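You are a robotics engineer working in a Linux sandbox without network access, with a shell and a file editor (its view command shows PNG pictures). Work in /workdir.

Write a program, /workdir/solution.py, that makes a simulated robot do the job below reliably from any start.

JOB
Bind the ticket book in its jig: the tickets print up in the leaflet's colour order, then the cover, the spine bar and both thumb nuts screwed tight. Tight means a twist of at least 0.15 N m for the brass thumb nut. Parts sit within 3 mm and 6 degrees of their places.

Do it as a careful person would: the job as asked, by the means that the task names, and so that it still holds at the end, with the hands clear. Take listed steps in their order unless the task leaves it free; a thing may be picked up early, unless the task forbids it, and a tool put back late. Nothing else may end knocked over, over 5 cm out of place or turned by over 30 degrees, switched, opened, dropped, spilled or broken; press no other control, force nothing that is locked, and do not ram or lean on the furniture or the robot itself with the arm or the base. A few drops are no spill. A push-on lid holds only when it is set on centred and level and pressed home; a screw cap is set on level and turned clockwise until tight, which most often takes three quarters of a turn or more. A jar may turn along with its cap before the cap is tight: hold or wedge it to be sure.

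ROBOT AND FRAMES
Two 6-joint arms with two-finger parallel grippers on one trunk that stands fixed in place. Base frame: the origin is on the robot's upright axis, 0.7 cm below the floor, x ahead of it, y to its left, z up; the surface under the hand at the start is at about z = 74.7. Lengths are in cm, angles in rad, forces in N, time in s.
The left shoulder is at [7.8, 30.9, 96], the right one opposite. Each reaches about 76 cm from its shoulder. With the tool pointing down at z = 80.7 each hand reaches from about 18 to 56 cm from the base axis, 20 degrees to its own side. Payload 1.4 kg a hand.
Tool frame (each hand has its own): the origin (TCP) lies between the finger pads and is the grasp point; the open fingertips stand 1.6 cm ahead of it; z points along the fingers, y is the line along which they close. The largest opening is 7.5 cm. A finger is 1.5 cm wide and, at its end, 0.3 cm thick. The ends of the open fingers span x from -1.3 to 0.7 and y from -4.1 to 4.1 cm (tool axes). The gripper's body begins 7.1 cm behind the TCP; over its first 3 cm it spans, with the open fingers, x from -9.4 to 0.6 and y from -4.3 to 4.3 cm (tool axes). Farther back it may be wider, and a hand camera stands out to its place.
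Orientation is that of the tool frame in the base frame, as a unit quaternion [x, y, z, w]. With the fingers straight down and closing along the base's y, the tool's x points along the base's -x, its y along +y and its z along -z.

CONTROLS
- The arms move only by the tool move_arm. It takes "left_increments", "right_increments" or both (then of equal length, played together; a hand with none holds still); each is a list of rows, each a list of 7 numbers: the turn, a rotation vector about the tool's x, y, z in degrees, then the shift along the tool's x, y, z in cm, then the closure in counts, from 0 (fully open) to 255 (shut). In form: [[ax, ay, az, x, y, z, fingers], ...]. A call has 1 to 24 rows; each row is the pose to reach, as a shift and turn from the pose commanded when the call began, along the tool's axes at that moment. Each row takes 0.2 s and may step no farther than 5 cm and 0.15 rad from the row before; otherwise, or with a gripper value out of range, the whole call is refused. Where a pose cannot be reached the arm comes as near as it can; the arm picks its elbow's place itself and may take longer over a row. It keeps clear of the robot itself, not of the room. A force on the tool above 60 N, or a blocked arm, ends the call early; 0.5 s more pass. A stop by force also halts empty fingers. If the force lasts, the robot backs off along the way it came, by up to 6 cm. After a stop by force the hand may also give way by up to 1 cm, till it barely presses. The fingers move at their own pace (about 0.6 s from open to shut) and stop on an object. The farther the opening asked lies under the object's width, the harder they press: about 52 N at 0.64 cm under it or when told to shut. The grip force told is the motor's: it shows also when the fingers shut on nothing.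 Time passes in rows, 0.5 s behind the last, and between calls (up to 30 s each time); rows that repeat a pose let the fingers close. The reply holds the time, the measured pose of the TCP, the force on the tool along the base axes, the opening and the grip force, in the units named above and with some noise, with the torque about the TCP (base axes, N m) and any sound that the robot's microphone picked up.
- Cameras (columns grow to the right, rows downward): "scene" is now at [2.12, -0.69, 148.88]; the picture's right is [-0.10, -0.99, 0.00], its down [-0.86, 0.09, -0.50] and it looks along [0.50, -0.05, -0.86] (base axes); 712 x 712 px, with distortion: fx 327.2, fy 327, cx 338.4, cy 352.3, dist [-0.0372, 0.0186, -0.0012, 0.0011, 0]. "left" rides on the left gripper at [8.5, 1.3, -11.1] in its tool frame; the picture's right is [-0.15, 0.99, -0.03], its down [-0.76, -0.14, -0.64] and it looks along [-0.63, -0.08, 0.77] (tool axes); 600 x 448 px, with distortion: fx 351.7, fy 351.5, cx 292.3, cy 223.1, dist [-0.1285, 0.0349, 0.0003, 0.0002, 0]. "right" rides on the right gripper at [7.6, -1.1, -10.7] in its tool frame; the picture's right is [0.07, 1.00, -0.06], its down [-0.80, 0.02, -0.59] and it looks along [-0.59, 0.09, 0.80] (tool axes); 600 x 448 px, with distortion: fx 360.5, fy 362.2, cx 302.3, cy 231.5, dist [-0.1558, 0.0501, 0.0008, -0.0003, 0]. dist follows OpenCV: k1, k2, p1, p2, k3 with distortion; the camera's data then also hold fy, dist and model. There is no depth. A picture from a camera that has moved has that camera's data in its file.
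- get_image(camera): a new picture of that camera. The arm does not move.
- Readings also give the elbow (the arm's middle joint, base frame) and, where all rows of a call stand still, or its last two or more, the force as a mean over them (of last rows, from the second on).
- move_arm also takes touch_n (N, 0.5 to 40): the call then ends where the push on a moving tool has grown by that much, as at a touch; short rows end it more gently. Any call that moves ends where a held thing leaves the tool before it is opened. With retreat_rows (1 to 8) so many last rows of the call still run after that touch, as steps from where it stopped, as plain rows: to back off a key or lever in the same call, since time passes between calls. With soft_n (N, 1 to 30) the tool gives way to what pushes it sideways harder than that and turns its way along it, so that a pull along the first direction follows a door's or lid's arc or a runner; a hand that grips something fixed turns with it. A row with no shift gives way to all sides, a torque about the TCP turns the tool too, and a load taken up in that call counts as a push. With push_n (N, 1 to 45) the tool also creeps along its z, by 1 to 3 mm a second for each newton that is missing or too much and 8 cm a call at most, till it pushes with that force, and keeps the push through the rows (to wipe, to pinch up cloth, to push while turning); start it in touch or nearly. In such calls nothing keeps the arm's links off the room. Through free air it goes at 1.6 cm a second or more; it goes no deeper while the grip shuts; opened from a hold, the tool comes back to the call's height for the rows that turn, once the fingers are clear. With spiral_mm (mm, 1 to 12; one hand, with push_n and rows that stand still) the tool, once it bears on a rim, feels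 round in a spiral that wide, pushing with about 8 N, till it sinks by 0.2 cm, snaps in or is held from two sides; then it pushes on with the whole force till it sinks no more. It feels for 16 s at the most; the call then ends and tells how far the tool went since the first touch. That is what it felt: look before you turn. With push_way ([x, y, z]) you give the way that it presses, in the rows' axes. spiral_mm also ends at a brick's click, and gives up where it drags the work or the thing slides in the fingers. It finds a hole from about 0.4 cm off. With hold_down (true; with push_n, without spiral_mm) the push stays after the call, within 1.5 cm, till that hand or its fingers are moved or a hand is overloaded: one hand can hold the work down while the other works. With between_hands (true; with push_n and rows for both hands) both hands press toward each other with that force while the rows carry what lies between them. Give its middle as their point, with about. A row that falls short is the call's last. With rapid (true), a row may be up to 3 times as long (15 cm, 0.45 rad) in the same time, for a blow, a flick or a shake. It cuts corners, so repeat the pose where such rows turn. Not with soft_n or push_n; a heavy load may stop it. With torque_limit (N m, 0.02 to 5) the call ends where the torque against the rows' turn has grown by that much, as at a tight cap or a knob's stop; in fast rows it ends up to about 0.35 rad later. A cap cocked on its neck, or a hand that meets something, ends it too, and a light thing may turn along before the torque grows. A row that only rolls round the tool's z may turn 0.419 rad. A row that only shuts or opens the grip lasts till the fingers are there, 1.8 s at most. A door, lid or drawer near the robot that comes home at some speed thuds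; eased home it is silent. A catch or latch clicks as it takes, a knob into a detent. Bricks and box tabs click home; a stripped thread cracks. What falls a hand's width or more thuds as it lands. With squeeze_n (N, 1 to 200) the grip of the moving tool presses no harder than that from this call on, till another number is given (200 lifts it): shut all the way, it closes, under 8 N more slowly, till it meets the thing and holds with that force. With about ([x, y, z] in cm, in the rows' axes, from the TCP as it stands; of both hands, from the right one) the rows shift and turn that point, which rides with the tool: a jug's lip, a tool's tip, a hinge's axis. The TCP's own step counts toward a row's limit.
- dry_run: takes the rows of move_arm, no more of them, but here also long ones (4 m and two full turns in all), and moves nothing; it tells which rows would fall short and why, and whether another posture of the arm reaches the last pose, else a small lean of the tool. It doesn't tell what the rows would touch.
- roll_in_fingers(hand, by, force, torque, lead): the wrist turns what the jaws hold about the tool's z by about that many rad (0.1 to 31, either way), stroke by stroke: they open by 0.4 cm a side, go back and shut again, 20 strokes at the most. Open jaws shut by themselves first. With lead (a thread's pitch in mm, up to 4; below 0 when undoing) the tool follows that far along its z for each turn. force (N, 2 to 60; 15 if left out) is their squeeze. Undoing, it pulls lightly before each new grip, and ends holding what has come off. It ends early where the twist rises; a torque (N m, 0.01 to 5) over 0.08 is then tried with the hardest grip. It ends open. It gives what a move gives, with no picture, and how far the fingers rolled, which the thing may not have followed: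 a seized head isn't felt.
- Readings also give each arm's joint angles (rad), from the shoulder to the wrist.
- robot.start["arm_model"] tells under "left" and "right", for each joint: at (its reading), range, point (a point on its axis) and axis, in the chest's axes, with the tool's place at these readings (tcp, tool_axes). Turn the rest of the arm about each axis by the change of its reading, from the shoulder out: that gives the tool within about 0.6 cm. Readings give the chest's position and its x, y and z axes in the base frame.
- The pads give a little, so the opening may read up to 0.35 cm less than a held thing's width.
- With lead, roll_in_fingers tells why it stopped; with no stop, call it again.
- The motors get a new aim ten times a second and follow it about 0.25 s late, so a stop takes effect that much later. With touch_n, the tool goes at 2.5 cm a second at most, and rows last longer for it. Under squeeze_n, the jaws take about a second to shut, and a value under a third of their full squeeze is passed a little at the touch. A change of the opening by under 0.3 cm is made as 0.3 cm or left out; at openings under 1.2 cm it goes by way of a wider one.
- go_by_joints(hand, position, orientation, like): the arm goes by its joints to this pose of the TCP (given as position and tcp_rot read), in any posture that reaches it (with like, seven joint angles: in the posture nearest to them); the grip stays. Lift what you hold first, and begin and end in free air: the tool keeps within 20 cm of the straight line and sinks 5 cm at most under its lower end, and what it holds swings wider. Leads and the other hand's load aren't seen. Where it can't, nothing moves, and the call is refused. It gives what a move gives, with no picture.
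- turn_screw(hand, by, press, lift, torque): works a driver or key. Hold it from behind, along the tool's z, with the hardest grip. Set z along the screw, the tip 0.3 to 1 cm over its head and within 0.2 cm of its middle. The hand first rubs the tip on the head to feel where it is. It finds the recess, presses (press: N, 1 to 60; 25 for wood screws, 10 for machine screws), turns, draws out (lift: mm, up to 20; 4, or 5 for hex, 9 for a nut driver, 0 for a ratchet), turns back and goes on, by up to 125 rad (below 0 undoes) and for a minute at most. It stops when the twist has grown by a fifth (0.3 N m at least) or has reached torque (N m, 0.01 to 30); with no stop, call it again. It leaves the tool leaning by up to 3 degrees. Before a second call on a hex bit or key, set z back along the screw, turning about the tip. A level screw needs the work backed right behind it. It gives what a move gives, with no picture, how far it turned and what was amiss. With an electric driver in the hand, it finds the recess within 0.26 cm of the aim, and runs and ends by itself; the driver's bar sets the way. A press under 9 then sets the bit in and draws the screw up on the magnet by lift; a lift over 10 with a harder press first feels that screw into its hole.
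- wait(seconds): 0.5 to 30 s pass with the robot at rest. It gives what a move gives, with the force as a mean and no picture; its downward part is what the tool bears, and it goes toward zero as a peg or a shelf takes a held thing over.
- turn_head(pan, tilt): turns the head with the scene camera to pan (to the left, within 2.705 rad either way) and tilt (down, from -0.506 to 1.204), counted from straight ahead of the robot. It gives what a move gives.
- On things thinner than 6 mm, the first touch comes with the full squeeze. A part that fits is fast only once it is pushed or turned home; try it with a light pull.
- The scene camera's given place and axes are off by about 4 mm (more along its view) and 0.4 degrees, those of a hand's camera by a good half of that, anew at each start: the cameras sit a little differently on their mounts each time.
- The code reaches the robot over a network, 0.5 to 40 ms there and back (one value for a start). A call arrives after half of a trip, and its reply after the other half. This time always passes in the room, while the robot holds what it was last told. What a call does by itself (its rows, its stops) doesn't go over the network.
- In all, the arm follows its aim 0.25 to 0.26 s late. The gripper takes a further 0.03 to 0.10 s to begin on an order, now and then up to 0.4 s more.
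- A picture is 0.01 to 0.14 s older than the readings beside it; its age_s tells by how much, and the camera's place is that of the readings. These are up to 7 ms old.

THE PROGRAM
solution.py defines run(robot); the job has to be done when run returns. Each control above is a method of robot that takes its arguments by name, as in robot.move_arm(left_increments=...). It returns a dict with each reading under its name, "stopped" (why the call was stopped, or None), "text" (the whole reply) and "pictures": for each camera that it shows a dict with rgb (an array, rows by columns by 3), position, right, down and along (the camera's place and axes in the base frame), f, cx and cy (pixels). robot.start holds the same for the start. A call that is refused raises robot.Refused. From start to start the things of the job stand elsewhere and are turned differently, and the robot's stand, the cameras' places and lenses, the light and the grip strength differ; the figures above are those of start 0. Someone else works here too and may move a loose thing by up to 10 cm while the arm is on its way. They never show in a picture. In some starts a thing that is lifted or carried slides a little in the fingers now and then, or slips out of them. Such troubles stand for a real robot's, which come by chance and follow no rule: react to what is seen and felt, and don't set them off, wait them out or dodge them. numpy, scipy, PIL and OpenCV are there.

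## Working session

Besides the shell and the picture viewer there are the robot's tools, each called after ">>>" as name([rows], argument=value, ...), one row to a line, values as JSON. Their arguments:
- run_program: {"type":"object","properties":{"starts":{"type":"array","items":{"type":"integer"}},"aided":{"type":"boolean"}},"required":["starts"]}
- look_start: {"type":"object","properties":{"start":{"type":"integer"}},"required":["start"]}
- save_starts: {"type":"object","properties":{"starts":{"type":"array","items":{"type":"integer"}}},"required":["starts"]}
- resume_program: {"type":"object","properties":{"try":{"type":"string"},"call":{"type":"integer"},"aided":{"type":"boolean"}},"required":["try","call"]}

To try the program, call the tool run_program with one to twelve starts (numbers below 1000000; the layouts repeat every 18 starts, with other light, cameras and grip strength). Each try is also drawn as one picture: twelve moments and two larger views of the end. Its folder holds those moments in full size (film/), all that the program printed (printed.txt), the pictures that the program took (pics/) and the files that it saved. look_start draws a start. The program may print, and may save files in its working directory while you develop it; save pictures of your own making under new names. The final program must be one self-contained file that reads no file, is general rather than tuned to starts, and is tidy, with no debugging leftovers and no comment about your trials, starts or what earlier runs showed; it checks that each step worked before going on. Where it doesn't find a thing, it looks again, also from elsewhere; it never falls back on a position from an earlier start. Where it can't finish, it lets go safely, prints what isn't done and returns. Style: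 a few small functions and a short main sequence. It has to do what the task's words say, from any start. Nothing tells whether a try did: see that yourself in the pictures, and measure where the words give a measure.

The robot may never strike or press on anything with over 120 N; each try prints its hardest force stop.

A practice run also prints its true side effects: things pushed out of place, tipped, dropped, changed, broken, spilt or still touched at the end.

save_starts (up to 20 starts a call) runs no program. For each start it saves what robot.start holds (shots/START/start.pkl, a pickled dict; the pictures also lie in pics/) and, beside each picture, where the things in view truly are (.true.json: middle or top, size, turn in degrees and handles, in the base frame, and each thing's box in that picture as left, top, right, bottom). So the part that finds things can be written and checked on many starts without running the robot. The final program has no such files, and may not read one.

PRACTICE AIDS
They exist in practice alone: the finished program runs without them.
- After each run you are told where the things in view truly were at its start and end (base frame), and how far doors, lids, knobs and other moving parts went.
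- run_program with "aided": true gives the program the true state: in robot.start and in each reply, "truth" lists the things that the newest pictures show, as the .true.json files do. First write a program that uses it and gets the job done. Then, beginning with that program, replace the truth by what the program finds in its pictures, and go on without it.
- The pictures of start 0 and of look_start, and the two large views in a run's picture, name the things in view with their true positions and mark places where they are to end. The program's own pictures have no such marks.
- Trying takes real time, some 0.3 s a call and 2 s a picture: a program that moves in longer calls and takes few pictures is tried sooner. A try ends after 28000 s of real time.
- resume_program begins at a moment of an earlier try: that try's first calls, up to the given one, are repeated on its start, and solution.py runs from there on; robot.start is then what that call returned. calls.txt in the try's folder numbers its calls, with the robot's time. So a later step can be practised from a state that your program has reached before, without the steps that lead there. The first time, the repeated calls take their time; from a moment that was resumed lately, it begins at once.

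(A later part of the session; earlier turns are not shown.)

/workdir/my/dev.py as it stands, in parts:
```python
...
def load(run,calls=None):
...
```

```bash
cd /workdir; for s in 2 4 5 6 7 9 11; do echo "== $s"; head -2 runs/023_start$s/dev.txt | cut -c1-150; awk '/STEP 9/,0' runs/023_start$s/dev.txt | grep -E "STEP|nut flat|plan|gripped|held|aim|depth|LANDED|seated|TROUBLE" | cut -c1-150 | head -28; done
```

```text
== 2
[3] leaflet [64.28 14.19 77.22 -3.   38.25] 0.93 [0.15 0.27 0.38 0.83 0.39 0.76 0.47]
[35] calibrated [45.01  6.38 75.18 -5.61] 0.9612 [5, 5] rms 0.64 1.7
[441] == STEP 9 nut t 457.8 499.4 real 917
[448]   nut flat [-12.78 -37.89   1.11] 0.94 free (-12.82 -37.96 1.05 yaw 161.9 tilt 14.1) 0.94
[448] plan nut 1.3 right (90, -19, 0, 0, 0) from (-12.78 -37.89 1.00 yaw -20.0 tilt 0.0) to True
[461]   gripped 1.6 [-0.1  -0.01 -0.05  0.1   0.21 -0.22]
[462]     held (-12.87 -37.76 1.00 yaw -20.0 tilt 0.3) 0.9 moved [-0.12  0.03 -0.03  0.    0.    0.  ] 1.6
[483]     aim 7 [ 0.04  0.02  0.26 -0.17 -0.28 -0.15] [0.04 0.01 0.  ]
[485]     depth 0.13 (6.88 -3.57 5.04 yaw -40.1 tilt 0.3) [0.4, 0.0, 1.0]
[487]     depth 0.12 (6.88 -3.58 5.05 yaw -40.1 tilt 0.3) [-2.2, -1.7, 0.1]
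[489]     depth 0.12 (6.88 -3.57 5.05 yaw -40.1 tilt 0.3) [-9.1, -6.3, -2.1]
[491]     depth 0.12 (6.89 -3.57 5.05 yaw -40.1 tilt 0.4) [-11.5, -8.2, -1.0]
[492]     held (6.75 -3.75 5.17 yaw -40.1 tilt 0.5) 0.93 moved [-0.15 -0.19  0.11  0.    0.    0.  ] 1.6
[562]     aim 13 [ 0.08  0.12  0.63  0.07 -1.07 -0.21] [0.04 0.04 0.  ]
[564]     depth -0.62 (6.95 -3.46 5.79 yaw -40.2 tilt 1.3) [0.0, 0.7, 4.6]
[566]     depth -0.62 (6.97 -3.44 5.79 yaw -40.2 tilt 1.0) [-2.0, -1.4, 4.0]
[567]     held (7.53 -2.63 5.17 yaw -40.2 tilt 1.0) 0.87 moved [ 0.56  0.81 -0.62  0.    0.    0.  ] 1.56
[594]     aim 10 [0.13 0.09 0.48 0.44 0.36 0.37] [0.02 0.01 0.  ]
[596]     depth 0.05 (7.01 -3.60 5.12 yaw -39.6 tilt 0.8) [-3.9, -2.3, 1.5]
[598]     depth 0.04 (7.02 -3.60 5.13 yaw -39.6 tilt 0.8) [-7.8, -5.5, -0.6]
[599]     held (7.01 -3.61 5.17 yaw -39.6 tilt 0.8) 0.85 moved [-0.   -0.02  0.04  0.    0.    0.  ] 1.56
[607]     aim 2 [0.02 0.01 0.13 0.52 0.63 0.45] [0.02 0.01 0.  ]
[609]     depth 0.04 (6.87 -3.61 5.13 yaw -39.5 tilt 1.0) [-6.3, -3.6, -0.3]
[611]     depth 0.03 (6.87 -3.61 5.14 yaw -39.5 tilt 1.0) [-6.8, -4.3, -0.6]
[612]     held (6.85 -3.64 5.17 yaw -39.5 tilt 1.0) 0.85 moved [-0.03 -0.03  0.03  0.    0.    0.  ] 1.56
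[650]     aim 13 [-0.19 -0.21 -0.    0.22  1.14  0.47] [0.3  0.04 0.  ]
[650] TROUBLE the nut can't be lined up with the posts
[665]   nut flat [-4.16  0.3   3.7 ] 0.6 free (-4.24 0.80 3.76 yaw 167.5 tilt 71.6) 0.76
[665] plan nut 12.0 left (90, -31, 0, 0, 0) from (-4.24 0.80 3.76 yaw 167.5 tilt 71.6) to (-7.00 0.00 1.00 yaw -0.0 tilt 0.0)
[674]   gripped 1.63 [ 0.14  0.05 -0.04  0.13 -0.33 -0.04]
== 4
[3] leaflet [ 64.15 -14.15  75.5   -9.13  30.  ] 0.93 [1.02 0.34 0.32 1.14 0.48 0.55 0.31]
[35] calibrated [43.53 -8.61 74.31 -5.79] 0.9811 [5, 5] rms 0.64 2.4
[440] == STEP 9 nut t 342.6 541.0 real 912
[447]   nut flat [-12.34  -9.75   1.  ] 0.91 free (-12.20 -9.60 0.95 yaw 135.7 tilt 23.5) 0.89
[447] plan nut 0.1 right (90, 5, 0, 0, 0) from (-12.34 -9.75 1.00 yaw -60.0 tilt 0.0) to True
[455]   gripped 1.65 [ 0.01 -0.03  0.03 -0.07  0.04  0.03]
[456]     held (-12.29 -9.88 1.00 yaw -60.1 tilt 0.0) 0.91 moved [ 0.03 -0.05 -0.01  0.    0.    0.  ] 1.65
[478]     aim 8 [0.05 0.05 0.3  0.69 0.16 0.42] [0.04 0.01 0.  ]
[480]     depth 0.17 (6.91 -3.63 5.00 yaw 20.4 tilt 0.6) [-3.7, -1.4, 2.3]
[480]   LANDED 0 [0. 0. 0.]
[484]   seated? (6.88 -3.34 4.55 yaw -0.0 tilt 0.0) 0.7 home (6.90 -3.60 4.55 yaw -0.0 tilt 0.0)
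[614] == STEP 10 nut t 342.6 848.2 real 2073
[621]   nut flat [ 0.91 14.41  0.96] 0.9 free (0.76 14.41 0.93 yaw -87.3 tilt 18.1) 0.9
[621] plan nut 0.4 right (90, 5, 0, 0, 0) from (0.91 14.41 1.00 yaw 60.0 tilt 0.0) to True
[632]   gripped 1.68 [-0.13 -0.01  0.03 -0.01 -0.32 -0.03]
[633]     held (0.83 14.37 1.00 yaw 60.0 tilt 0.0) 0.91 moved [-0.07 -0.02  0.02  0.    0.    0.  ] 1.68
[643]     aim 2 [ 0.07  0.08  0.2  -0.3  -0.35 -0.73] [0.03 0.01 0.  ]
[645]     depth 0.17 (6.89 3.61 5.00 yaw 59.3 tilt 0.6) [1.3, 0.8, 0.3]
[645]   LANDED 0 [0. 0. 0.]
[649]   seated? (6.80 3.69 4.55 yaw -0.0 tilt 0.0) 0.66 home (6.90 3.60 4.55 yaw -0.0 tilt 0.0)
== 5
[3] leaflet [57.51  0.53 75.76 -4.49 37.56] 0.94 [0.96 0.7  0.32 0.42 0.47 0.85 0.75]
[35] calibrated [39.51 -8.31 75.02 -1.84] 0.9706 [5, 5] rms 0.6 1.5
[399] == STEP 9 nut t 453.9 509.3 real 857
[405]   nut flat [-11.62  11.34   1.07] 0.81 free (-11.75 11.54 1.04 yaw -145.9 tilt 28.6) 0.83
[405] plan nut 0.0 right (90, 5, 0, 0, 0) from (-11.62 11.34 1.00 yaw -40.0 tilt 0.0) to True
[415]   gripped 1.68 [ 0.04  0.05  0.07  0.29 -0.02 -0.21]
[416]     held (-11.68 11.34 1.00 yaw -40.0 tilt 0.0) 0.92 moved [-0.    0.    0.01  0.    0.    0.  ] 1.68
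[425]     aim 2 [ 0.05  0.05  0.18  0.37 -0.57 -1.22] [0.   0.03 0.  ]
[427]     depth 0.27 (6.82 -3.62 4.90 yaw -61.2 tilt 0.2) [2.5, 1.0, 0.0]
[427]   LANDED 0 [0. 0. 0.]
[431]   seated? (7.01 -3.62 4.55 yaw -0.0 tilt 0.0) 0.74 home (6.90 -3.60 4.55 yaw -0.0 tilt 0.0)
[539] == STEP 10 nut t 521.9 774.5 real 1953
[545]   nut flat [14.25 21.34  1.02] 0.81 free (14.36 21.29 1.04 yaw 65.0 tilt 13.7) 0.82
[545] plan nut 2.8 left (90, -19, 0, 0, 0) from (14.25 21.34 1.00 yaw -100.0 tilt 0.0) to True
[555]   gripped 1.68 [ 0.14  0.08 -0.04  0.4   0.38  0.07]
[556]     held (14.31 21.56 1.00 yaw -99.9 tilt 0.1) 0.87 moved [-0.    0.11 -0.01  0.    0.    0.  ] 1.68
[583]     held (7.28 3.53 5.02 yaw -119.8 tilt 0.7) 0.8 moved [ 0.18 -0.12  0.    0.    0.    0.  ] 1.68
[606]     aim 13 [0.01 0.02 0.16 0.64 0.83 0.02] [0.06 0.03 0.  ]
[608]     held (7.18 3.46 5.29 yaw -120.0 tilt 1.4) 0.79 moved [ 0.15 -0.09  0.    0.    0.    0.  ] 1.68
[608]     depth -0.12 (7.18 3.46 5.29 yaw -120.0 tilt 1.4) [-9.1, 9.0, 2.5]
[610]     depth 0.57 (7.49 3.45 4.60 yaw -119.7 tilt 2.0) [-6.6, 7.0, 0.9]
[610]   LANDED 0 [0. 0. 0.]
[614]   seated? (7.60 3.31 4.55 yaw -0.0 tilt 0.0) 0.74 home (6.90 3.60 4.55 yaw -0.0 tilt 0.0)
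[626]   nut flat [ 16.85 -21.57   0.75] 0.13 free (16.94 -21.42 0.09 yaw -178.0 tilt 85.9) 0.2
[657]   nut flat [ 1.99 -6.32  2.04] 0.24 free (2.02 -6.13 2.29 yaw -165.4 tilt 66.9) 0.34
[667] TROUBLE the nut is nowhere to be seen
[707] TROUBLE the nut is nowhere to be seen
[737]   nut flat [8.57 5.35 2.92] 0.27 free (7.98 4.76 2.90 yaw 111.3 tilt 52.3) 0.46
[737] TROUBLE no hand can bring the nut to the posts
[780] TROUBLE the nut is nowhere to be seen
== 6
[3] leaflet [66.91 -6.37 76.51  3.04 29.88] 0.93 [0.06 0.19 0.24 0.52 0.19 0.68 0.37]
[35] calibrated [48.07  5.24 75.81  3.17] 0.9944 [5, 5] rms 0.73 2.2
[966] == STEP 9 nut t 1068.3 1015.0 real 1960
[972]   nut flat [-11.43 -29.45   1.07] 0.91 free (-11.43 -29.41 1.06 yaw 170.8 tilt 4.9) 0.91
[972] plan nut 2.7 right (90, -31, 0, 0, 0) from (-11.43 -29.45 1.00 yaw -80.0 tilt 0.0) to True
[982]   gripped 1.71 [ 0.03  0.02  0.11  0.   -0.5  -0.02]
[983]     held (-11.45 -29.45 1.00 yaw -80.4 tilt 0.5) 0.9 moved [-0.04 -0.    0.03  0.    0.    0.  ] 1.71
[1009]     aim 11 [ 0.09  0.07  0.31  0.37 -0.17 -0.03] [0.03 0.02 0.  ]
[1011]     depth 0.28 (6.87 -3.59 4.89 yaw -40.0 tilt 0.3) [1.0, 0.4, 1.7]
[1011]   LANDED 0 [0. 0. 0.]
[1015]   seated? (7.28 -3.32 4.55 yaw -0.0 tilt 0.0) 0.81 home (6.90 -3.60 4.55 yaw -0.0 tilt 0.0)
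[1188] TROUBLE the nut isn't on its post
[1191]   seated? (6.89 -3.55 4.55 yaw -0.0 tilt 0.0) 0.79 home (6.90 -3.60 4.55 yaw -0.0 tilt 0.0)
[1201] TROUBLE the nut isn't on its post
[1204]   seated? (6.88 -3.52 4.55 yaw -0.0 tilt 0.0) 0.82 home (6.90 -3.60 4.55 yaw -0.0 tilt 0.0)
[1212] stopped stopped in row 4 (left hand): the held thing left the tool; the commanded pose is now the measured one [0.3, -1.2, 0.3] [0.03, -0.01, -
[1246] == STEP 10 nut t 1484.5 1120.2 real 3952
[1253]   nut flat [ -0.59 -24.78   1.15] 0.79 free (-0.63 -24.70 1.13 yaw -150.3 tilt 10.6) 0.79
[1253] plan nut 5.4 right (90, -5, 0, 0, 0) from (-0.59 -24.78 1.00 yaw -80.0 tilt 0.0) to (-7.00 0.00 1.00 yaw -0.0 tilt 0.0)
[1282]   gripped 1.58 [ 0.14  0.03  0.12 -0.16 -0.31  0.18]
[1283]     held (-0.57 -24.77 1.00 yaw -80.0 tilt 0.1) 0.92 moved [-0.08 -0.02 -0.07  0.    0.    0.  ] 1.58
[1297]   nut flat [-7.19 -0.16  1.17] 0.76 free (-7.48 -0.56 0.45 yaw 142.0 tilt 69.4) 0.78
[1297] plan nut 1.2 left (90, -19, 0, 0, 0) from (-7.19 -0.16 1.00 yaw -120.0 tilt 0.0) to True
[1307]   gripped 1.67 [-0.04  0.07 -0.03  0.22 -0.64 -0.13]
[1308]     held (-7.14 -0.11 1.00 yaw -120.0 tilt 0.0) 0.95 moved [ 0.02  0.05 -0.    0.    0.    0.  ] 1.67
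[1320]     aim 4 [ 0.07 -0.03  0.17  0.6  -0.91  0.07] [0.03 0.   0.  ]
[1322]     depth 0.27 (6.84 3.60 4.90 yaw -100.0 tilt 0.9) [0.5, -0.8, 0.4]
[1322]   LANDED 0 [0. 0. 0.]
[1326]   seated? (7.13 3.39 4.55 yaw -0.0 tilt 0.0) 0.78 home (6.90 3.60 4.55 yaw -0.0 tilt 0.0)
[1480] stopped stopped in row 12 (left hand): the held thing left the tool; the commanded pose is now the measured one [1.3, -1.3, 0.4] [-0.02, 0.05, 
== 7
[3] leaflet [65.61 19.77 75.66  3.1  39.93] 0.92 [0.47 0.68 0.18 0.54 0.1  0.77 0.8 ]
[35] calibrated [45.84 12.5  74.55  4.51] 0.9473 [5, 5] rms 1.16 4.4
[516] == STEP 9 nut t 709.5 407.6 real 1018
[523]   nut flat [-14.95 -24.16   1.  ] 0.9 free (-14.57 -24.36 0.76 yaw 62.5 tilt 58.4) 0.89
[523] plan nut 1.3 left (90, 5, 0, 0, 0) from (-14.95 -24.16 1.00 yaw -80.0 tilt 0.0) to True
[535]   gripped 1.52 [0.09 0.07 0.06 0.01 0.36 0.12]
[536]     held (-14.99 -24.15 1.00 yaw -79.9 tilt 0.1) 0.89 moved [-0.02  0.01  0.    0.    0.    0.  ] 1.52
[560]     aim 6 [ 0.05 -0.06  0.19 -0.12 -0.36  1.1 ] [0.01 0.02 0.  ]
[562]     depth 0.25 (6.86 -3.55 4.92 yaw 141.1 tilt 0.3) [-1.4, 2.0, -0.3]
[562]   LANDED 0 [0. 0. 0.]
[566]   seated? (6.69 -3.63 4.55 yaw -0.0 tilt 0.0) 0.82 home (6.90 -3.60 4.55 yaw -0.0 tilt 0.0)
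[690] == STEP 10 nut t 1003.5 722.1 real 2035
[697]   nut flat [15.3  -3.06  1.05] 0.91 free (15.28 -3.09 1.08 yaw 35.6 tilt 4.6) 0.92
[697] plan nut 4.9 left (90, -25, 0, 0, 0) from (15.30 -3.06 1.00 yaw -140.0 tilt 0.0) to True
[711]   gripped 1.6 [-0.03  0.06 -0.04  0.65 -0.63  0.36]
[712]     held (15.35 -3.11 1.00 yaw -140.0 tilt 0.1) 0.94 moved [0.01 0.   0.01 0.   0.   0.  ] 1.6
[730]     aim 7 [ 0.12 -0.07  0.42  0.2  -0.91  1.51] [0.01 0.01 0.  ]
[732]     depth 0.31 (6.87 3.62 4.86 yaw -98.5 tilt 0.6) [-3.5, 1.2, 1.4]
[732]   LANDED 0 [0. 0. 0.]
[736]   seated? (7.30 3.36 4.55 yaw -0.0 tilt 0.0) 0.87 home (6.90 3.60 4.55 yaw -0.0 tilt 0.0)
== 9
[3] leaflet [62.49 -5.4  76.2  15.55 31.5 ] 0.93 [0.44 0.25 0.23 0.97 0.42 0.69 0.39]
[35] calibrated [40.87  1.28 75.12  0.14] 0.943 [5, 5] rms 0.82 2.7
[445] == STEP 9 nut t 514.5 358.6 real 958
[456]   nut flat [-14.61  -2.71   1.09] 0.83 free (-14.62 -2.76 1.04 yaw -11.0 tilt 6.4) 0.83
[456] plan nut 0.8 right (90, 5, 0, 0, 0) from (-14.61 -2.71 1.00 yaw -80.0 tilt 0.0) to True
[464]   gripped 1.52 [ 0.12 -0.1   0.08 -0.2   0.11 -0.27]
[465]     held (-14.63 -2.84 1.00 yaw -79.9 tilt 0.1) 0.8 moved [-0.   -0.11  0.01  0.    0.    0.  ] 1.52
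[479]     aim 4 [ 0.07  0.01  0.24 -0.28 -0.26  0.13] [0.02 0.02 0.  ]
[481]     depth 0.19 (6.96 -3.55 4.98 yaw -139.9 tilt 0.5) [-5.0, -2.1, -0.8]
[481]   LANDED 0 [0. 0. 0.]
[485]   seated? (6.95 -3.73 4.55 yaw -0.0 tilt 0.0) 0.67 home (6.90 -3.60 4.55 yaw -0.0 tilt 0.0)
[633] == STEP 10 nut t 527.1 842.6 real 2041
[639]   nut flat [-16.95   4.05   0.79] 0.48 free (-16.94 4.51 0.39 yaw -175.3 tilt 67.7) 0.56
[639] plan nut 9.8 right (90, 15, 0, 0, 0) from (-16.94 4.51 0.39 yaw 4.7 tilt 67.7) to (-7.00 0.00 1.00 yaw -0.0 tilt 0.0)
[642] TROUBLE the nut doesn't lie as it did
[649]   nut flat [1.92 6.3  1.5 ] 0.31 free (2.23 6.52 1.64 yaw 109.8 tilt 63.1) 0.34
[656]   nut flat [-18.21  -2.82   0.  ] 0.73 free (-18.21 -2.85 -0.00 yaw 179.6 tilt 3.9) 0.73
[656] plan nut 6.0 left (90, 5, 0, 0, 0) from (-18.21 -2.82 0.00 yaw -160.0 tilt 0.0) to True
[681]   gripped 1.6 [ 0.22  0.1   0.56  0.24 -0.15  0.29]
[682]     held (-17.96 -2.73 -0.00 yaw -160.0 tilt 0.1) 0.93 moved [0.21 0.11 0.06 0.   0.   0.  ] 1.6
[695]     aim 4 [ 0.12 -0.11  0.44  0.26 -0.5   0.03] [0.01 0.01 0.  ]
[697]     depth 0.24 (6.88 3.67 4.93 yaw 160.0 tilt 0.9) [-5.7, 3.3, 2.0]
[697]   LANDED 0 [0. 0. 0.]
[701]   seated? (6.74 3.49 4.55 yaw -0.0 tilt 0.0) 0.77 home (6.90 3.60 4.55 yaw -0.0 tilt 0.0)
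== 11
[3] leaflet [ 68.31 -21.16  75.98  -1.12  33.  ] 0.94 [0.76 0.86 0.27 0.22 0.11 0.85 0.58]
[35] calibrated [ 49.5  -10.57  74.85  -4.53] 0.98 [5, 5] rms 0.83 2.5
[510] == STEP 9 nut t 602.9 708.1 real 1225
[517]   nut flat [-0.21  9.59  1.09] 0.9 free (-0.13 9.50 1.07 yaw 41.9 tilt 14.9) 0.9
[517] plan nut 0.6 right (90, -12, 0, 0, 0) from (-0.21 9.59 1.00 yaw -60.0 tilt 0.0) to True
[531]   gripped 1.63 [ 0.09  0.05  0.11  0.4  -0.09 -0.12]
[532]     held (-0.20 9.65 1.00 yaw -60.0 tilt 0.1) 0.96 moved [0.01 0.05 0.03 0.   0.   0.  ] 1.63
[547]     aim 5 [ 0.01 -0.01  0.11 -0.24  0.5   0.43] [0.02 0.01 0.  ]
[549]     depth -0.06 (6.89 -3.62 5.23 yaw -59.6 tilt 0.6) [-7.4, -2.6, 0.2]
[551]     depth -0.05 (6.89 -3.61 5.22 yaw -59.6 tilt 0.6) [-1.1, -0.4, 2.3]
[552]     held (6.85 -3.63 5.17 yaw -59.6 tilt 0.6) 0.93 moved [-0.04 -0.02 -0.05  0.    0.    0.  ] 1.59
[563]     aim 4 [ 0.08  0.06  0.22 -0.06  0.26  0.44] [0.03 0.02 0.  ]
[565]     depth 0.06 (6.94 -3.57 5.11 yaw -59.6 tilt 0.5) [1.5, -0.4, 1.3]
[567]     depth 0.07 (6.95 -3.54 5.10 yaw -59.6 tilt 0.5) [-4.0, -0.7, 0.5]
[568]     held (6.91 -3.56 5.17 yaw -59.6 tilt 0.5) 0.94 moved [-0.04 -0.02  0.07  0.    0.    0.  ] 1.59
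[615]     aim 13 [ 0.25  0.08  0.53  0.16 -1.24  0.35] [0.1  0.02 0.  ]
[617]     depth -0.47 (7.00 -3.62 5.64 yaw -59.7 tilt 0.8) [-7.9, -2.3, 2.2]
[619]     depth -0.47 (7.01 -3.61 5.64 yaw -59.6 tilt 0.8) [-7.6, -2.5, 2.5]
[620]     held (7.40 -3.35 5.17 yaw -59.6 tilt 0.8) 0.91 moved [ 0.39  0.27 -0.47  0.    0.    0.  ] 1.59
[633]     aim 3 [ 0.07  0.    0.28 -0.28 -0.26  0.35] [0.02 0.02 0.  ]
[635]     depth 0.07 (6.91 -3.56 5.10 yaw -59.7 tilt 0.5) [-5.0, -2.2, 0.4]
[637]     depth 0.07 (6.91 -3.56 5.10 yaw -59.7 tilt 0.6) [-3.3, -0.8, 1.3]
[638]     held (6.93 -3.55 5.17 yaw -59.7 tilt 0.6) 0.91 moved [0.02 0.02 0.07 0.   0.   0.  ] 1.59
[647]     aim 4 [ 0.03  0.02  0.22 -0.39  0.34  0.37] [0.04 0.   0.  ]
[649]     depth 0.01 (6.90 -3.50 5.16 yaw -59.6 tilt 0.7) [-0.2, -0.4, 2.3]
[651]     depth 0.0 (6.90 -3.50 5.17 yaw -59.6 tilt 0.7) [0.9, 0.3, 2.4]
[652]     held (6.88 -3.52 5.17 yaw -59.6 tilt 0.7) 0.91 moved [-0.02 -0.02  0.01  0.    0.    0.  ] 1.59
[662]     aim 4 [ 0.16  0.04  0.47 -0.56  0.34  0.34] [0.01 0.02 0.  ]
[664]     depth 0.02 (6.91 -3.58 5.15 yaw -59.7 tilt 1.1) [2.1, 0.9, 3.0]
[666]     depth 0.02 (6.92 -3.58 5.15 yaw -59.7 tilt 1.1) [-7.5, -2.5, 1.7]
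```

```bash
cd /workdir; python3 - <<'E'
import json,glob
for s in [0,1,2,4,5,6,7,9,11]:
    f=glob.glob(f'shots/{s}/pics/*scene*.true.json')+glob.glob(f'shots/{s}/*scene*.true.json')
    t=json.load(open(f[0]))
    t=t if isinstance(t,list) else t.get('things',t)
    b=[x for x in t if 'project' in x['name']][0]; sc=b['size'][0]/80
    if s==0:
        for x in t: print(x)
    z0=b['foot_top_z'][0]+sc
    print(s, round(sc,3), [(x['name'][:12],[round(v/sc,2) for v in x['size']],[round((v-z0)/sc,2) for v in x['foot_top_z']]) for x in t if any(k in x['name'] for k in ('nut','back','bar'))])
E
for s in 4 5 7 9; do echo == $s; awk '/STEP 9/,0' runs/023_start$s/dev.txt | grep -E "STEP|depth|turned|stopped" | cut -c1-130; done
```

```text
{'name': 'red gift ticket', 'centre': [34.9, -36.6, 76.4], 'size': [10.9, 4.8, 0.2], 'yaw': 72.0, 'tilt': 0, 'foot_top_z': [76.3, 76.5], 'box': [445, 362, 490, 387]}
{'name': 'orange gift ticket', 'centre': [44.8, 21.0, 76.4], 'size': [10.9, 4.8, 0.2], 'yaw': 87.0, 'tilt': 0, 'foot_top_z': [76.3, 76.5], 'box': [213, 351, 258, 369]}
{'name': 'yellow gift ticket', 'centre': [44.7, 7.4, 76.4], 'size': [10.9, 4.8, 0.2], 'yaw': 78.0, 'tilt': 0, 'foot_top_z': [76.3, 76.5], 'box': [266, 346, 312, 366]}
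{'name': 'green gift ticket', 'centre': [46.4, -22.2, 76.4], 'size': [10.9, 4.8, 0.2], 'yaw': -84.0, 'tilt': 0, 'foot_top_z': [76.3, 76.5], 'box': [379, 329, 424, 352]}
{'name': 'blue gift ticket', 'centre': [33.7, 20.9, 76.4], 'size': [10.9, 4.8, 0.2], 'yaw': -103.0, 'tilt': 0, 'foot_top_z': [76.3, 76.5], 'box': [209, 389, 259, 413]}
{'name': 'purple gift ticket', 'centre': [34.5, 7.6, 76.4], 'size': [10.9, 4.8, 0.2], 'yaw': -100.0, 'tilt': 0, 'foot_top_z': [76.3, 76.5], 'box': [265, 381, 313, 404]}
{'name': 'pink gift ticket', 'centre': [34.6, -21.9, 76.4], 'size': [10.9, 4.8, 0.2], 'yaw': -86.0, 'tilt': 0, 'foot_top_z': [76.3, 76.5], 'box': [386, 369, 434, 394]}
{'name': 'ticket book cover', 'centre': [46.4, -36.2, 76.4], 'size': [11.1, 5.0, 0.2], 'yaw': -114.0, 'tilt': 0, 'foot_top_z': [76.3, 76.6], 'box': [431, 323, 467, 346]}
{'name': 'spine bar', 'centre': [31.4, -4.8, 76.0], 'size': [10.2, 1.3, 0.7], 'yaw': 36.0, 'tilt': 0, 'foot_top_z': [75.6, 76.3], 'box': [326, 384, 358, 418]}
{'name': 'brass thumb nut', 'centre': [27.6, -29.9, 76.1], 'size': [1.7, 1.7, 0.9], 'yaw': 155.0, 'tilt': 0, 'foot_top_z': [75.6, 76.5], 'box': [445, 401, 452, 409]}
{'name': 'brass thumb nut', 'centre': [25.7, 14.0, 76.1], 'size': [1.7, 1.7, 0.9], 'yaw': 69.0, 'tilt': 0, 'foot_top_z': [75.6, 76.5], 'box': [259, 427, 266, 435]}
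{'name': 'grey project board', 'centre': [38.6, -7.5, 75.8], 'size': [74.0, 29.6, 2.3], 'yaw': -89.0, 'tilt': 0, 'foot_top_z': [74.7, 77.0], 'box': [195, 317, 512, 450]}
{'name': 'ticket book back', 'centre': [43.2, -7.4, 77.9], 'size': [11.5, 5.4, 3.1], 'yaw': -89.0, 'tilt': 0, 'foot_top_z': [76.3, 79.5], 'box': [324, 342, 370, 367]}
{'name': 'pack of backing boards', 'centre': [51.1, 63.6, 75.5], 'size': [20.9, 12.6, 1.7], 'yaw': -11.0, 'tilt': 0, 'foot_top_z': [74.7, 76.4], 'box': [40, 320, 117, 395]}
{'name': 'ticket book leaflet', 'centre': [67.4, -7.3, 87.9], 'size': [42.0, 19.3, 26.5], 'yaw': -91.0, 'tilt': 0, 'foot_top_z': [74.7, 101.2], 'box': [245, 192, 422, 320]}
0 0.925 [('spine bar', [11.03, 1.41, 0.76], [-0.03, 0.73]), ('brass thumb ', [1.84, 1.84, 0.97], [-0.03, 0.95]), ('brass thumb ', [1.84, 1.84, 0.97], [-0.03, 0.95]), ('ticket book ', [12.43, 5.84, 3.35], [0.73, 4.19]), ('pack of back', [22.59, 13.62, 1.84], [-1.0, 0.84])]
1 0.978 [('spine bar', [10.95, 1.43, 0.82], [0.02, 0.84]), ('brass thumb ', [1.84, 1.84, 1.02], [0.02, 1.05]), ('brass thumb ', [1.84, 1.84, 1.02], [0.02, 1.05]), ('ticket book ', [12.38, 5.83, 3.38], [0.84, 4.22])]
2 0.957 [('spine bar', [10.97, 1.36, 0.84], [-0.06, 0.78]), ('brass thumb ', [1.78, 1.78, 1.04], [-0.06, 0.98]), ('brass thumb ', [1.78, 1.78, 1.04], [-0.06, 0.98]), ('ticket book ', [12.43, 5.85, 3.45], [0.78, 4.12])]
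4 0.982 [('spine bar', [10.99, 1.42, 0.81], [0.02, 0.83]), ('brass thumb ', [1.83, 1.83, 1.02], [0.02, 1.04]), ('brass thumb ', [1.83, 1.83, 1.02], [0.02, 1.04]), ('ticket book ', [12.42, 5.8, 3.36], [0.83, 4.19])]
5 0.971 [('spine bar', [11.02, 1.44, 0.82], [0.03, 0.85]), ('brass thumb ', [1.75, 1.75, 1.03], [0.03, 1.06]), ('brass thumb ', [1.75, 1.75, 1.03], [0.03, 1.06]), ('ticket book ', [12.36, 5.77, 3.4], [0.85, 4.25]), ('pack of back', [20.59, 12.46, 1.75], [-1.0, 0.75])]
== 4
[440] == STEP 9 nut t 342.6 541.0 real 912
[480]     depth 0.17 (6.91 -3.63 5.00 yaw 20.4 tilt 0.6) [-3.7, -1.4, 2.3]
[481]   turned (6.95 -3.55 5.03 yaw 0.8 tilt 0.2) 1.65 [-7.8, -4.6, 0.2] [0.03, -0.02, 0.06]
[490]   turned (6.77 -3.66 4.74 yaw -144.5 tilt 0.5) 1.65 [3.6, 0.8, 2.2] [-0.07, 0.06, 0.05]
[497]   turned (6.85 -3.68 4.71 yaw -144.6 tilt 0.3) 1.62 [3.8, 1.0, 2.2] [0.02, 0.06, 0.07]
[504]   turned (6.94 -3.68 4.76 yaw -144.5 tilt 0.2) 1.57 [4.4, 1.4, 0.5] [-0.02, 0.03, 0.06]
[511]   turned (6.96 -3.78 4.75 yaw -144.5 tilt 0.3) 1.68 [3.7, 0.9, 1.1] [-0.01, 0.05, 0.07]
[519]   turned (6.87 -3.68 4.69 yaw -144.5 tilt 0.3) 1.62 [0.9, 0.3, 0.5] [0.02, 0.02, 0.03]
[527]   turned (6.93 -3.75 4.72 yaw -144.4 tilt 0.3) 1.62 [2.3, 0.4, 0.0] [0.1, -0.03, 0.08]
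[534]   turned (6.87 -3.71 4.73 yaw -144.6 tilt 0.3) 1.68 [3.8, 1.2, 0.5] [-0.02, 0.03, 0.1]
[541]   turned (6.87 -3.68 4.75 yaw -144.5 tilt 0.2) 1.57 [1.7, 0.3, 1.1] [-0.04, 0.05, 0.07]
[549]   turned (6.96 -3.81 4.81 yaw -144.5 tilt 0.3) 1.65 [4.2, 1.2, 1.8] [-0.05, 0.04, 0.09]
[558]   turned (6.88 -3.78 4.75 yaw -144.4 tilt 0.4) 1.65 [4.0, 0.4, 0.7] [0.13, 0.03, 0.03]
[565]   turned (6.90 -3.71 4.74 yaw -144.7 tilt 0.3) 1.54 [2.8, 0.1, 0.6] [0.05, 0.0, 0.07]
[572]   turned (6.89 -3.70 4.62 yaw -145.0 tilt 0.3) 1.65 [0.5, -0.3, 0.7] [-0.01, 0.01, 0.0]
[580]   turned (6.93 -3.72 4.72 yaw -144.5 tilt 0.3) 1.65 [0.3, -1.1, 0.9] [0.14, -0.02, 0.02]
[587]   turned (6.88 -3.70 4.71 yaw -144.6 tilt 0.2) 1.57 [2.8, -0.8, 1.3] [0.09, 0.04, 0.07]
[594]   turned (6.92 -3.76 4.85 yaw -144.6 tilt 0.3) 1.68 [3.5, 0.9, 1.3] [-0.03, -0.01, 0.1]
[601] stopped stopped in row 12 (right hand): the torque grew by the amount asked; the commanded pose is now the measured one [-0.
[602]   turned (7.00 -3.64 4.73 yaw -60.4 tilt 0.2) 1.6 [-0.6, 0.6, -0.5] [-0.06, 0.04, -0.03]
[611]   turned (6.98 -3.63 4.78 yaw 15.0 tilt 0.3) 1.57 [0.8, -1.0, -0.3] [-0.06, 0.09, 0.4]
[614] == STEP 10 nut t 342.6 848.2 real 2073
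[645]     depth 0.17 (6.89 3.61 5.00 yaw 59.3 tilt 0.6) [1.3, 0.8, 0.3]
[646]   turned (6.93 3.61 5.02 yaw 41.0 tilt 0.2) 1.68 [-6.8, -5.5, -0.3] [-0.06, 0.03, 0.06]
[658]   turned (6.87 3.48 4.73 yaw -138.0 tilt 0.3) 1.65 [2.1, 1.7, 0.2] [-0.01, 0.03, 0.03]
[668]   turned (7.01 3.46 4.75 yaw -137.5 tilt 0.7) 1.54 [-2.6, -2.3, 0.0] [0.11, 0.0, 0.08]
[676]   turned (7.02 3.44 4.82 yaw -137.5 tilt 1.1) 1.65 [-8.3, -5.2, 0.4] [0.07, -0.04, 0.06]
[686]   turned (7.01 3.35 4.76 yaw -137.6 tilt 0.8) 1.65 [-9.8, -5.9, 1.0] [0.09, -0.05, 0.07]
[697]   turned (7.10 3.33 4.77 yaw -137.5 tilt 0.9) 1.57 [0.0, 0.7, 0.3] [0.0, -0.02, 0.07]
[704]   turned (7.06 3.35 4.73 yaw -137.5 tilt 0.7) 1.65 [-3.1, -1.9, -0.5] [0.0, -0.05, 0.03]
[712]   turned (7.04 3.35 4.78 yaw -137.3 tilt 0.8) 1.62 [3.3, 1.9, -0.4] [0.05, 0.01, 0.06]
[722]   turned (7.12 3.35 4.80 yaw -137.5 tilt 0.8) 1.6 [1.8, 0.7, 0.8] [0.01, -0.02, 0.06]
[730]   turned (7.02 3.34 4.79 yaw -137.4 tilt 0.8) 1.68 [-0.1, 0.0, -0.3] [0.03, -0.01, 0.05]
[737]   turned (7.04 3.37 4.71 yaw -137.4 tilt 0.8) 1.6 [-2.3, -2.4, 0.0] [0.02, -0.04, 0.08]
[745]   turned (6.95 3.41 4.73 yaw -137.4 tilt 0.8) 1.62 [-6.5, -4.8, 0.2] [0.06, -0.07, 0.04]
[756]   turned (7.02 3.39 4.79 yaw -137.5 tilt 1.0) 1.65 [-7.2, -5.1, -0.8] [0.05, -0.09, 0.09]
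[765]   turned (7.07 3.35 4.80 yaw -137.5 tilt 0.9) 1.54 [1.8, 0.3, 0.9] [-0.02, -0.05, 0.09]
[772]   turned (6.99 3.44 4.80 yaw -137.6 tilt 0.5) 1.65 [-8.8, -6.4, 0.6] [0.02, -0.06, 0.06]
[780]   turned (7.08 3.41 4.82 yaw -137.5 tilt 0.9) 1.65 [0.7, -0.3, -1.0] [0.03, -0.01, 0.04]
[789] stopped stopped in row 12 (right hand): the torque grew by the amount asked; the commanded pose is now the measured one [-0.
[790]   turned (7.05 3.55 4.78 yaw -52.9 tilt 0.6) 1.57 [0.3, -0.3, -1.1] [0.01, -0.05, -0.01]
[801]   turned (6.95 3.69 4.78 yaw 21.7 tilt 0.1) 1.65 [4.8, 2.4, 1.0] [0.07, 0.12, 0.43]
[811]   turned (6.87 -3.67 4.80 yaw 14.9 tilt 0.4) 1.54 [-3.2, -2.9, -1.2] [-0.08, 0.05, 0.38]
== 5
[399] == STEP 9 nut t 453.9 509.3 real 857
[427]     depth 0.27 (6.82 -3.62 4.90 yaw -61.2 tilt 0.2) [2.5, 1.0, 0.0]
[428]   turned (6.95 -3.62 4.86 yaw -79.3 tilt 0.3) 1.68 [9.3, 2.4, 1.9] [-0.01, 0.06, 0.05]
[439]   turned (6.97 -3.77 4.79 yaw -145.7 tilt 0.2) 1.66 [1.1, 0.2, 1.1] [0.04, 0.0, 0.06]
[446]   turned (6.87 -3.72 4.68 yaw -145.7 tilt 0.4) 1.61 [3.0, -0.7, 0.7] [0.12, -0.06, 0.04]
[453]   turned (6.87 -3.59 4.70 yaw -145.8 tilt 0.4) 1.56 [7.0, 1.6, 1.2] [0.02, 0.03, 0.08]
[460]   turned (6.89 -3.63 4.74 yaw -146.0 tilt 0.2) 1.66 [1.5, -0.8, 0.7] [0.06, 0.0, 0.07]
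[467]   turned (6.93 -3.68 4.76 yaw -145.8 tilt 0.3) 1.61 [6.4, 1.8, 1.8] [-0.1, 0.11, 0.06]
[474]   turned (6.90 -3.68 4.71 yaw -145.8 tilt 0.2) 1.61 [0.9, 0.2, -0.4] [0.06, -0.01, 0.04]
[482]   turned (6.91 -3.63 4.76 yaw -145.7 tilt 0.3) 1.66 [6.0, 0.7, 1.4] [-0.01, 0.08, 0.04]
[489]   turned (6.97 -3.67 4.76 yaw -145.9 tilt 0.3) 1.56 [2.7, 0.7, -0.1] [-0.01, 0.0, 0.03]
[498]   turned (6.89 -3.70 4.67 yaw -146.1 tilt 0.2) 1.61 [3.2, 0.1, -0.9] [0.1, -0.04, 0.05]
[505]   turned (6.88 -3.62 4.76 yaw -145.8 tilt 0.1) 1.63 [2.2, -0.5, 0.6] [0.15, 0.06, 0.07]
[512]   turned (6.89 -3.57 4.70 yaw -145.8 tilt 0.2) 1.52 [5.2, 0.8, 2.0] [0.05, -0.03, 0.07]
[519]   turned (6.90 -3.69 4.68 yaw -145.0 tilt 0.2) 1.63 [3.7, 0.6, 0.5] [-0.01, 0.0, 0.23]
[526]   turned (6.96 -3.66 4.82 yaw 13.5 tilt 0.4) 1.61 [-2.0, -0.7, 0.1] [-0.05, 0.08, 0.33]
[527] stopped stopped in row 10 (right hand): the torque grew by the amount asked; the commanded pose is now the measured one [0.8
[528]   turned (7.16 -3.49 4.85 yaw -42.0 tilt 0.6) 1.54 [-0.3, 0.5, -0.3] [-0.03, -0.04, 0.01]
[536]   turned (6.91 -3.62 4.79 yaw 14.1 tilt 0.3) 1.61 [-0.9, -1.4, -0.7] [0.06, 0.05, 0.48]
[539] == STEP 10 nut t 521.9 774.5 real 1953
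[608]     depth -0.12 (7.18 3.46 5.29 yaw -120.0 tilt 1.4) [-9.1, 9.0, 2.5]
[610]     depth 0.57 (7.49 3.45 4.60 yaw -119.7 tilt 2.0) [-6.6, 7.0, 0.9]
[611]   turned (7.55 3.28 4.51 yaw -138.9 tilt 0.7) 1.73 [1.4, -0.7, 2.0] [-0.13, 0.08, 0.11]
== 7
[516] == STEP 9 nut t 709.5 407.6 real 1018
[562]     depth 0.25 (6.86 -3.55 4.92 yaw 141.1 tilt 0.3) [-1.4, 2.0, -0.3]
[563]   turned (6.97 -3.47 4.85 yaw 120.8 tilt 0.7) 1.52 [1.5, -0.5, 1.7] [-0.14, 0.0, 0.05]
[575]   turned (6.78 -3.88 4.88 yaw 160.2 tilt 1.0) 1.6 [-5.1, 2.1, -0.1] [-0.02, 0.01, 0.05]
[585]   turned (6.74 -3.79 4.93 yaw 159.9 tilt 0.9) 1.56 [-10.4, 3.7, 0.0] [-0.12, -0.03, 0.04]
[594]   turned (6.75 -3.83 4.89 yaw 159.6 tilt 1.0) 1.52 [-9.1, 3.2, 0.6] [-0.07, -0.03, 0.04]
[603]   turned (6.79 -3.85 4.89 yaw 159.6 tilt 1.1) 1.6 [-5.4, 2.4, -1.0] [-0.03, 0.0, -0.01]
[612]   turned (6.77 -3.81 4.82 yaw 159.8 tilt 0.9) 1.56 [-8.1, 3.5, -0.6] [-0.06, 0.02, 0.06]
[623]   turned (6.74 -3.81 4.87 yaw 160.2 tilt 0.9) 1.52 [-6.9, 3.1, -0.3] [-0.03, -0.08, 0.06]
[633]   turned (6.83 -3.74 4.85 yaw 159.7 tilt 0.8) 1.6 [0.9, -0.3, -0.7] [-0.03, 0.03, 0.08]
[642]   turned (6.81 -3.79 4.85 yaw 159.8 tilt 0.9) 1.52 [-0.4, -0.6, 0.3] [-0.01, -0.03, 0.04]
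[651]   turned (6.81 -3.78 4.80 yaw 159.9 tilt 0.8) 1.56 [-3.0, 1.3, 0.4] [-0.04, -0.02, 0.04]
[660]   turned (6.77 -3.83 4.92 yaw 159.8 tilt 1.1) 1.6 [-8.1, 2.8, -0.6] [-0.06, -0.01, 0.06]
[668]   turned (6.75 -3.82 4.92 yaw 160.7 tilt 1.1) 1.52 [6.9, -3.3, 1.1] [0.07, 0.09, 0.19]
[676] stopped stopped in row 5 (left hand): the torque grew by the amount asked; the commanded pose is now the measured one [-0.1,
[677]   turned (6.79 -3.60 4.71 yaw -60.5 tilt 0.3) 1.56 [-0.1, -0.2, 1.1] [0.05, -0.04, 0.06]
[687]   turned (6.82 -3.59 4.73 yaw -40.6 tilt 0.1) 1.6 [8.9, -6.4, 2.7] [0.25, 0.14, 0.42]
[690] == STEP 10 nut t 1003.5 722.1 real 2035
[732]     depth 0.31 (6.87 3.62 4.86 yaw -98.5 tilt 0.6) [-3.5, 1.2, 1.4]
[733]   turned (7.08 3.57 4.88 yaw -119.1 tilt 0.3) 1.6 [-2.3, 0.4, 2.4] [-0.07, -0.04, 0.06]
[744]   turned (6.85 3.38 4.73 yaw 167.2 tilt 0.8) 1.56 [-4.2, 1.4, -0.3] [0.05, -0.05, 0.09]
[752]   turned (6.82 3.34 4.78 yaw 167.3 tilt 0.9) 1.56 [-2.7, -0.6, -0.4] [0.07, -0.01, 0.07]
[761]   turned (6.81 3.35 4.74 yaw 166.9 tilt 0.9) 1.6 [-1.9, 0.3, -0.4] [0.02, 0.03, 0.06]
[770]   turned (6.89 3.33 4.74 yaw 167.3 tilt 0.8) 1.52 [-1.3, 0.7, -0.7] [-0.01, -0.03, 0.09]
[780]   turned (6.84 3.36 4.71 yaw 167.3 tilt 0.9) 1.56 [-5.4, 0.9, -0.9] [0.05, -0.08, 0.07]
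[789]   turned (6.80 3.36 4.74 yaw 166.9 tilt 0.8) 1.6 [0.4, 0.5, 0.7] [0.04, -0.01, 0.05]
[799]   turned (6.85 3.36 4.75 yaw 166.9 tilt 0.9) 1.52 [-0.5, 0.0, 0.0] [0.04, 0.01, 0.03]
[808]   turned (6.84 3.33 4.70 yaw 166.8 tilt 0.9) 1.56 [-8.1, 1.0, -0.7] [-0.01, -0.06, 0.05]
[818]   turned (6.89 3.40 4.76 yaw 167.5 tilt 0.7) 1.6 [0.3, -0.8, 0.6] [0.02, -0.02, 0.08]
[826]   turned (6.89 3.42 4.74 yaw 167.3 tilt 0.7) 1.48 [-0.2, -0.7, 0.3] [0.01, 0.01, 0.05]
[834]   turned (6.79 3.40 4.76 yaw 168.0 tilt 1.0) 1.6 [-4.7, 0.6, 0.1] [0.0, -0.03, 0.18]
[843] stopped stopped in row 5 (left hand): the torque grew by the amount asked; the commanded pose is now the measured one [-0.6,
[844]   turned (7.01 3.51 4.77 yaw -59.4 tilt 0.3) 1.6 [0.0, -0.3, 1.4] [0.14, 0.09, -0.01]
[853]   turned (6.89 3.53 4.76 yaw -33.6 tilt 0.1) 1.48 [3.1, -2.4, 1.6] [0.15, 0.18, 0.34]
[862]   turned (6.86 -3.59 4.73 yaw -40.6 tilt 0.1) 1.6 [8.8, -5.4, 2.7] [0.14, 0.12, 0.39]
== 9
[445] == STEP 9 nut t 514.5 358.6 real 958
[481]     depth 0.19 (6.96 -3.55 4.98 yaw -139.9 tilt 0.5) [-5.0, -2.1, -0.8]
[482]   turned (6.91 -3.53 4.95 yaw -159.4 tilt 0.1) 1.52 [5.4, 1.3, 1.7] [-0.19, -0.06, 0.08]
[499]   turned (7.11 -3.85 4.95 yaw -138.1 tilt 1.1) 1.52 [-6.7, -5.0, 0.5] [0.05, -0.04, 0.06]
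[509]   turned (7.07 -3.83 4.93 yaw -138.2 tilt 1.0) 1.56 [-4.3, -4.1, -0.4] [0.02, -0.05, 0.05]
[517]   turned (6.97 -3.85 4.91 yaw -138.3 tilt 0.9) 1.6 [-5.3, -4.1, 0.3] [-0.05, -0.04, 0.06]
[525]   turned (7.07 -3.80 4.88 yaw -138.1 tilt 0.9) 1.48 [-6.8, -4.6, -0.7] [0.01, -0.06, 0.08]
[538]   turned (7.04 -3.84 4.88 yaw -138.2 tilt 1.0) 1.6 [-6.0, -5.0, 0.1] [0.03, -0.04, 0.06]
[547]   turned (7.09 -3.81 4.84 yaw -138.2 tilt 0.7) 1.6 [-6.8, -6.1, -0.5] [0.01, -0.05, 0.09]
[555]   turned (7.15 -3.83 4.92 yaw -138.0 tilt 1.0) 1.48 [-2.0, -2.7, -0.6] [-0.02, -0.04, 0.1]
[563]   turned (7.06 -3.79 4.89 yaw -138.2 tilt 0.9) 1.6 [-1.1, -2.0, -0.4] [-0.01, -0.04, 0.04]
[571]   turned (7.00 -3.84 4.88 yaw -138.3 tilt 1.0) 1.56 [-8.3, -7.1, -0.4] [-0.02, -0.03, 0.07]
[581]   turned (7.17 -3.84 4.90 yaw -138.1 tilt 1.0) 1.48 [-0.8, -0.8, 0.4] [0.04, -0.07, 0.06]
[589]   turned (7.07 -3.77 4.92 yaw -138.3 tilt 1.0) 1.6 [-3.5, -3.8, -0.9] [0.05, 0.01, 0.07]
[599]   turned (7.08 -3.75 4.85 yaw -138.1 tilt 0.7) 1.56 [7.3, 4.9, 2.3] [0.15, 0.1, 0.05]
[608]   turned (7.11 -3.74 4.91 yaw -137.5 tilt 0.8) 1.52 [-0.7, -1.0, -0.2] [-0.01, -0.06, 0.23]
[618]   turned (6.92 -3.67 4.74 yaw 20.8 tilt 0.1) 1.6 [0.2, -1.3, 0.2] [0.02, 0.06, 0.3]
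[619] stopped stopped in row 10 (right hand): the torque grew by the amount asked; the commanded pose is now the measured one [0.9
[620]   turned (7.09 -3.70 4.83 yaw -36.7 tilt 0.8) 1.6 [0.2, 0.9, -0.6] [0.06, -0.01, -0.06]
[630]   turned (6.91 -3.67 4.71 yaw 23.2 tilt 0.1) 1.52 [0.2, -0.2, 0.7] [-0.06, 0.03, 0.66]
[633] == STEP 10 nut t 527.1 842.6 real 2041
[697]     depth 0.24 (6.88 3.67 4.93 yaw 160.0 tilt 0.9) [-5.7, 3.3, 2.0]
[698]   turned (6.97 3.65 4.96 yaw 141.0 tilt 0.2) 1.6 [3.8, -4.4, 3.9] [-0.06, 0.05, 0.07]
[709]   turned (6.70 3.45 4.74 yaw 157.0 tilt 1.0) 1.6 [-2.6, 0.4, 1.4] [0.03, 0.02, 0.09]
[720]   turned (6.92 3.38 4.74 yaw 157.0 tilt 0.9) 1.48 [-0.2, -1.6, 0.9] [0.08, -0.04, 0.04]
[733]   turned (6.73 3.53 4.68 yaw 156.7 tilt 0.8) 1.6 [-6.2, 3.0, -0.6] [0.05, -0.07, 0.06]
[740]   turned (6.81 3.44 4.70 yaw 156.9 tilt 1.0) 1.56 [-4.7, 2.0, 0.7] [0.01, 0.0, 0.09]
[747]   turned (6.82 3.47 4.73 yaw 157.0 tilt 0.9) 1.56 [-2.4, -0.2, 0.6] [0.05, -0.05, 0.1]
[756]   turned (6.78 3.44 4.76 yaw 156.7 tilt 1.0) 1.6 [-1.6, 0.5, 0.8] [0.02, 0.04, 0.07]
[765]   turned (6.88 3.46 4.74 yaw 156.8 tilt 0.9) 1.48 [-2.1, 0.3, 0.7] [0.01, -0.03, 0.08]
[772]   turned (6.74 3.50 4.69 yaw 156.8 tilt 0.9) 1.6 [-6.6, 2.2, 1.6] [0.07, -0.05, 0.06]
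[779]   turned (6.87 3.47 4.72 yaw 156.8 tilt 0.7) 1.6 [-2.2, 0.3, 0.4] [0.08, -0.02, 0.08]
[786]   turned (6.77 3.45 4.74 yaw 156.9 tilt 1.0) 1.48 [-0.1, -0.2, 0.9] [0.06, -0.01, 0.09]
[793]   turned (6.84 3.43 4.73 yaw 156.9 tilt 0.8) 1.6 [-1.1, -1.0, 0.1] [0.04, -0.06, 0.1]
[800]   turned (6.86 3.47 4.75 yaw 156.8 tilt 0.9) 1.56 [-1.5, -0.2, 0.6] [0.04, -0.03, 0.06]
[808]   turned (6.82 3.36 4.76 yaw 157.3 tilt 1.2) 1.52 [2.8, -2.3, 1.2] [0.02, 0.09, 0.12]
[815] stopped stopped in row 5 (left hand): the torque grew by the amount asked; the commanded pose is now the measured one [0.3, 
[816]   turned (6.86 3.47 4.80 yaw -64.2 tilt 0.4) 1.6 [-0.2, -0.9, 1.1] [0.07, -0.07, -0.01]
[828]   turned (6.89 3.57 4.77 yaw -44.2 tilt 0.1) 1.48 [-0.2, -1.0, 0.7] [0.01, 0.01, 0.38]Traceback (most recent call last):
  File "<stdin>", line 6, in <module>
IndexError: list index out of range
```

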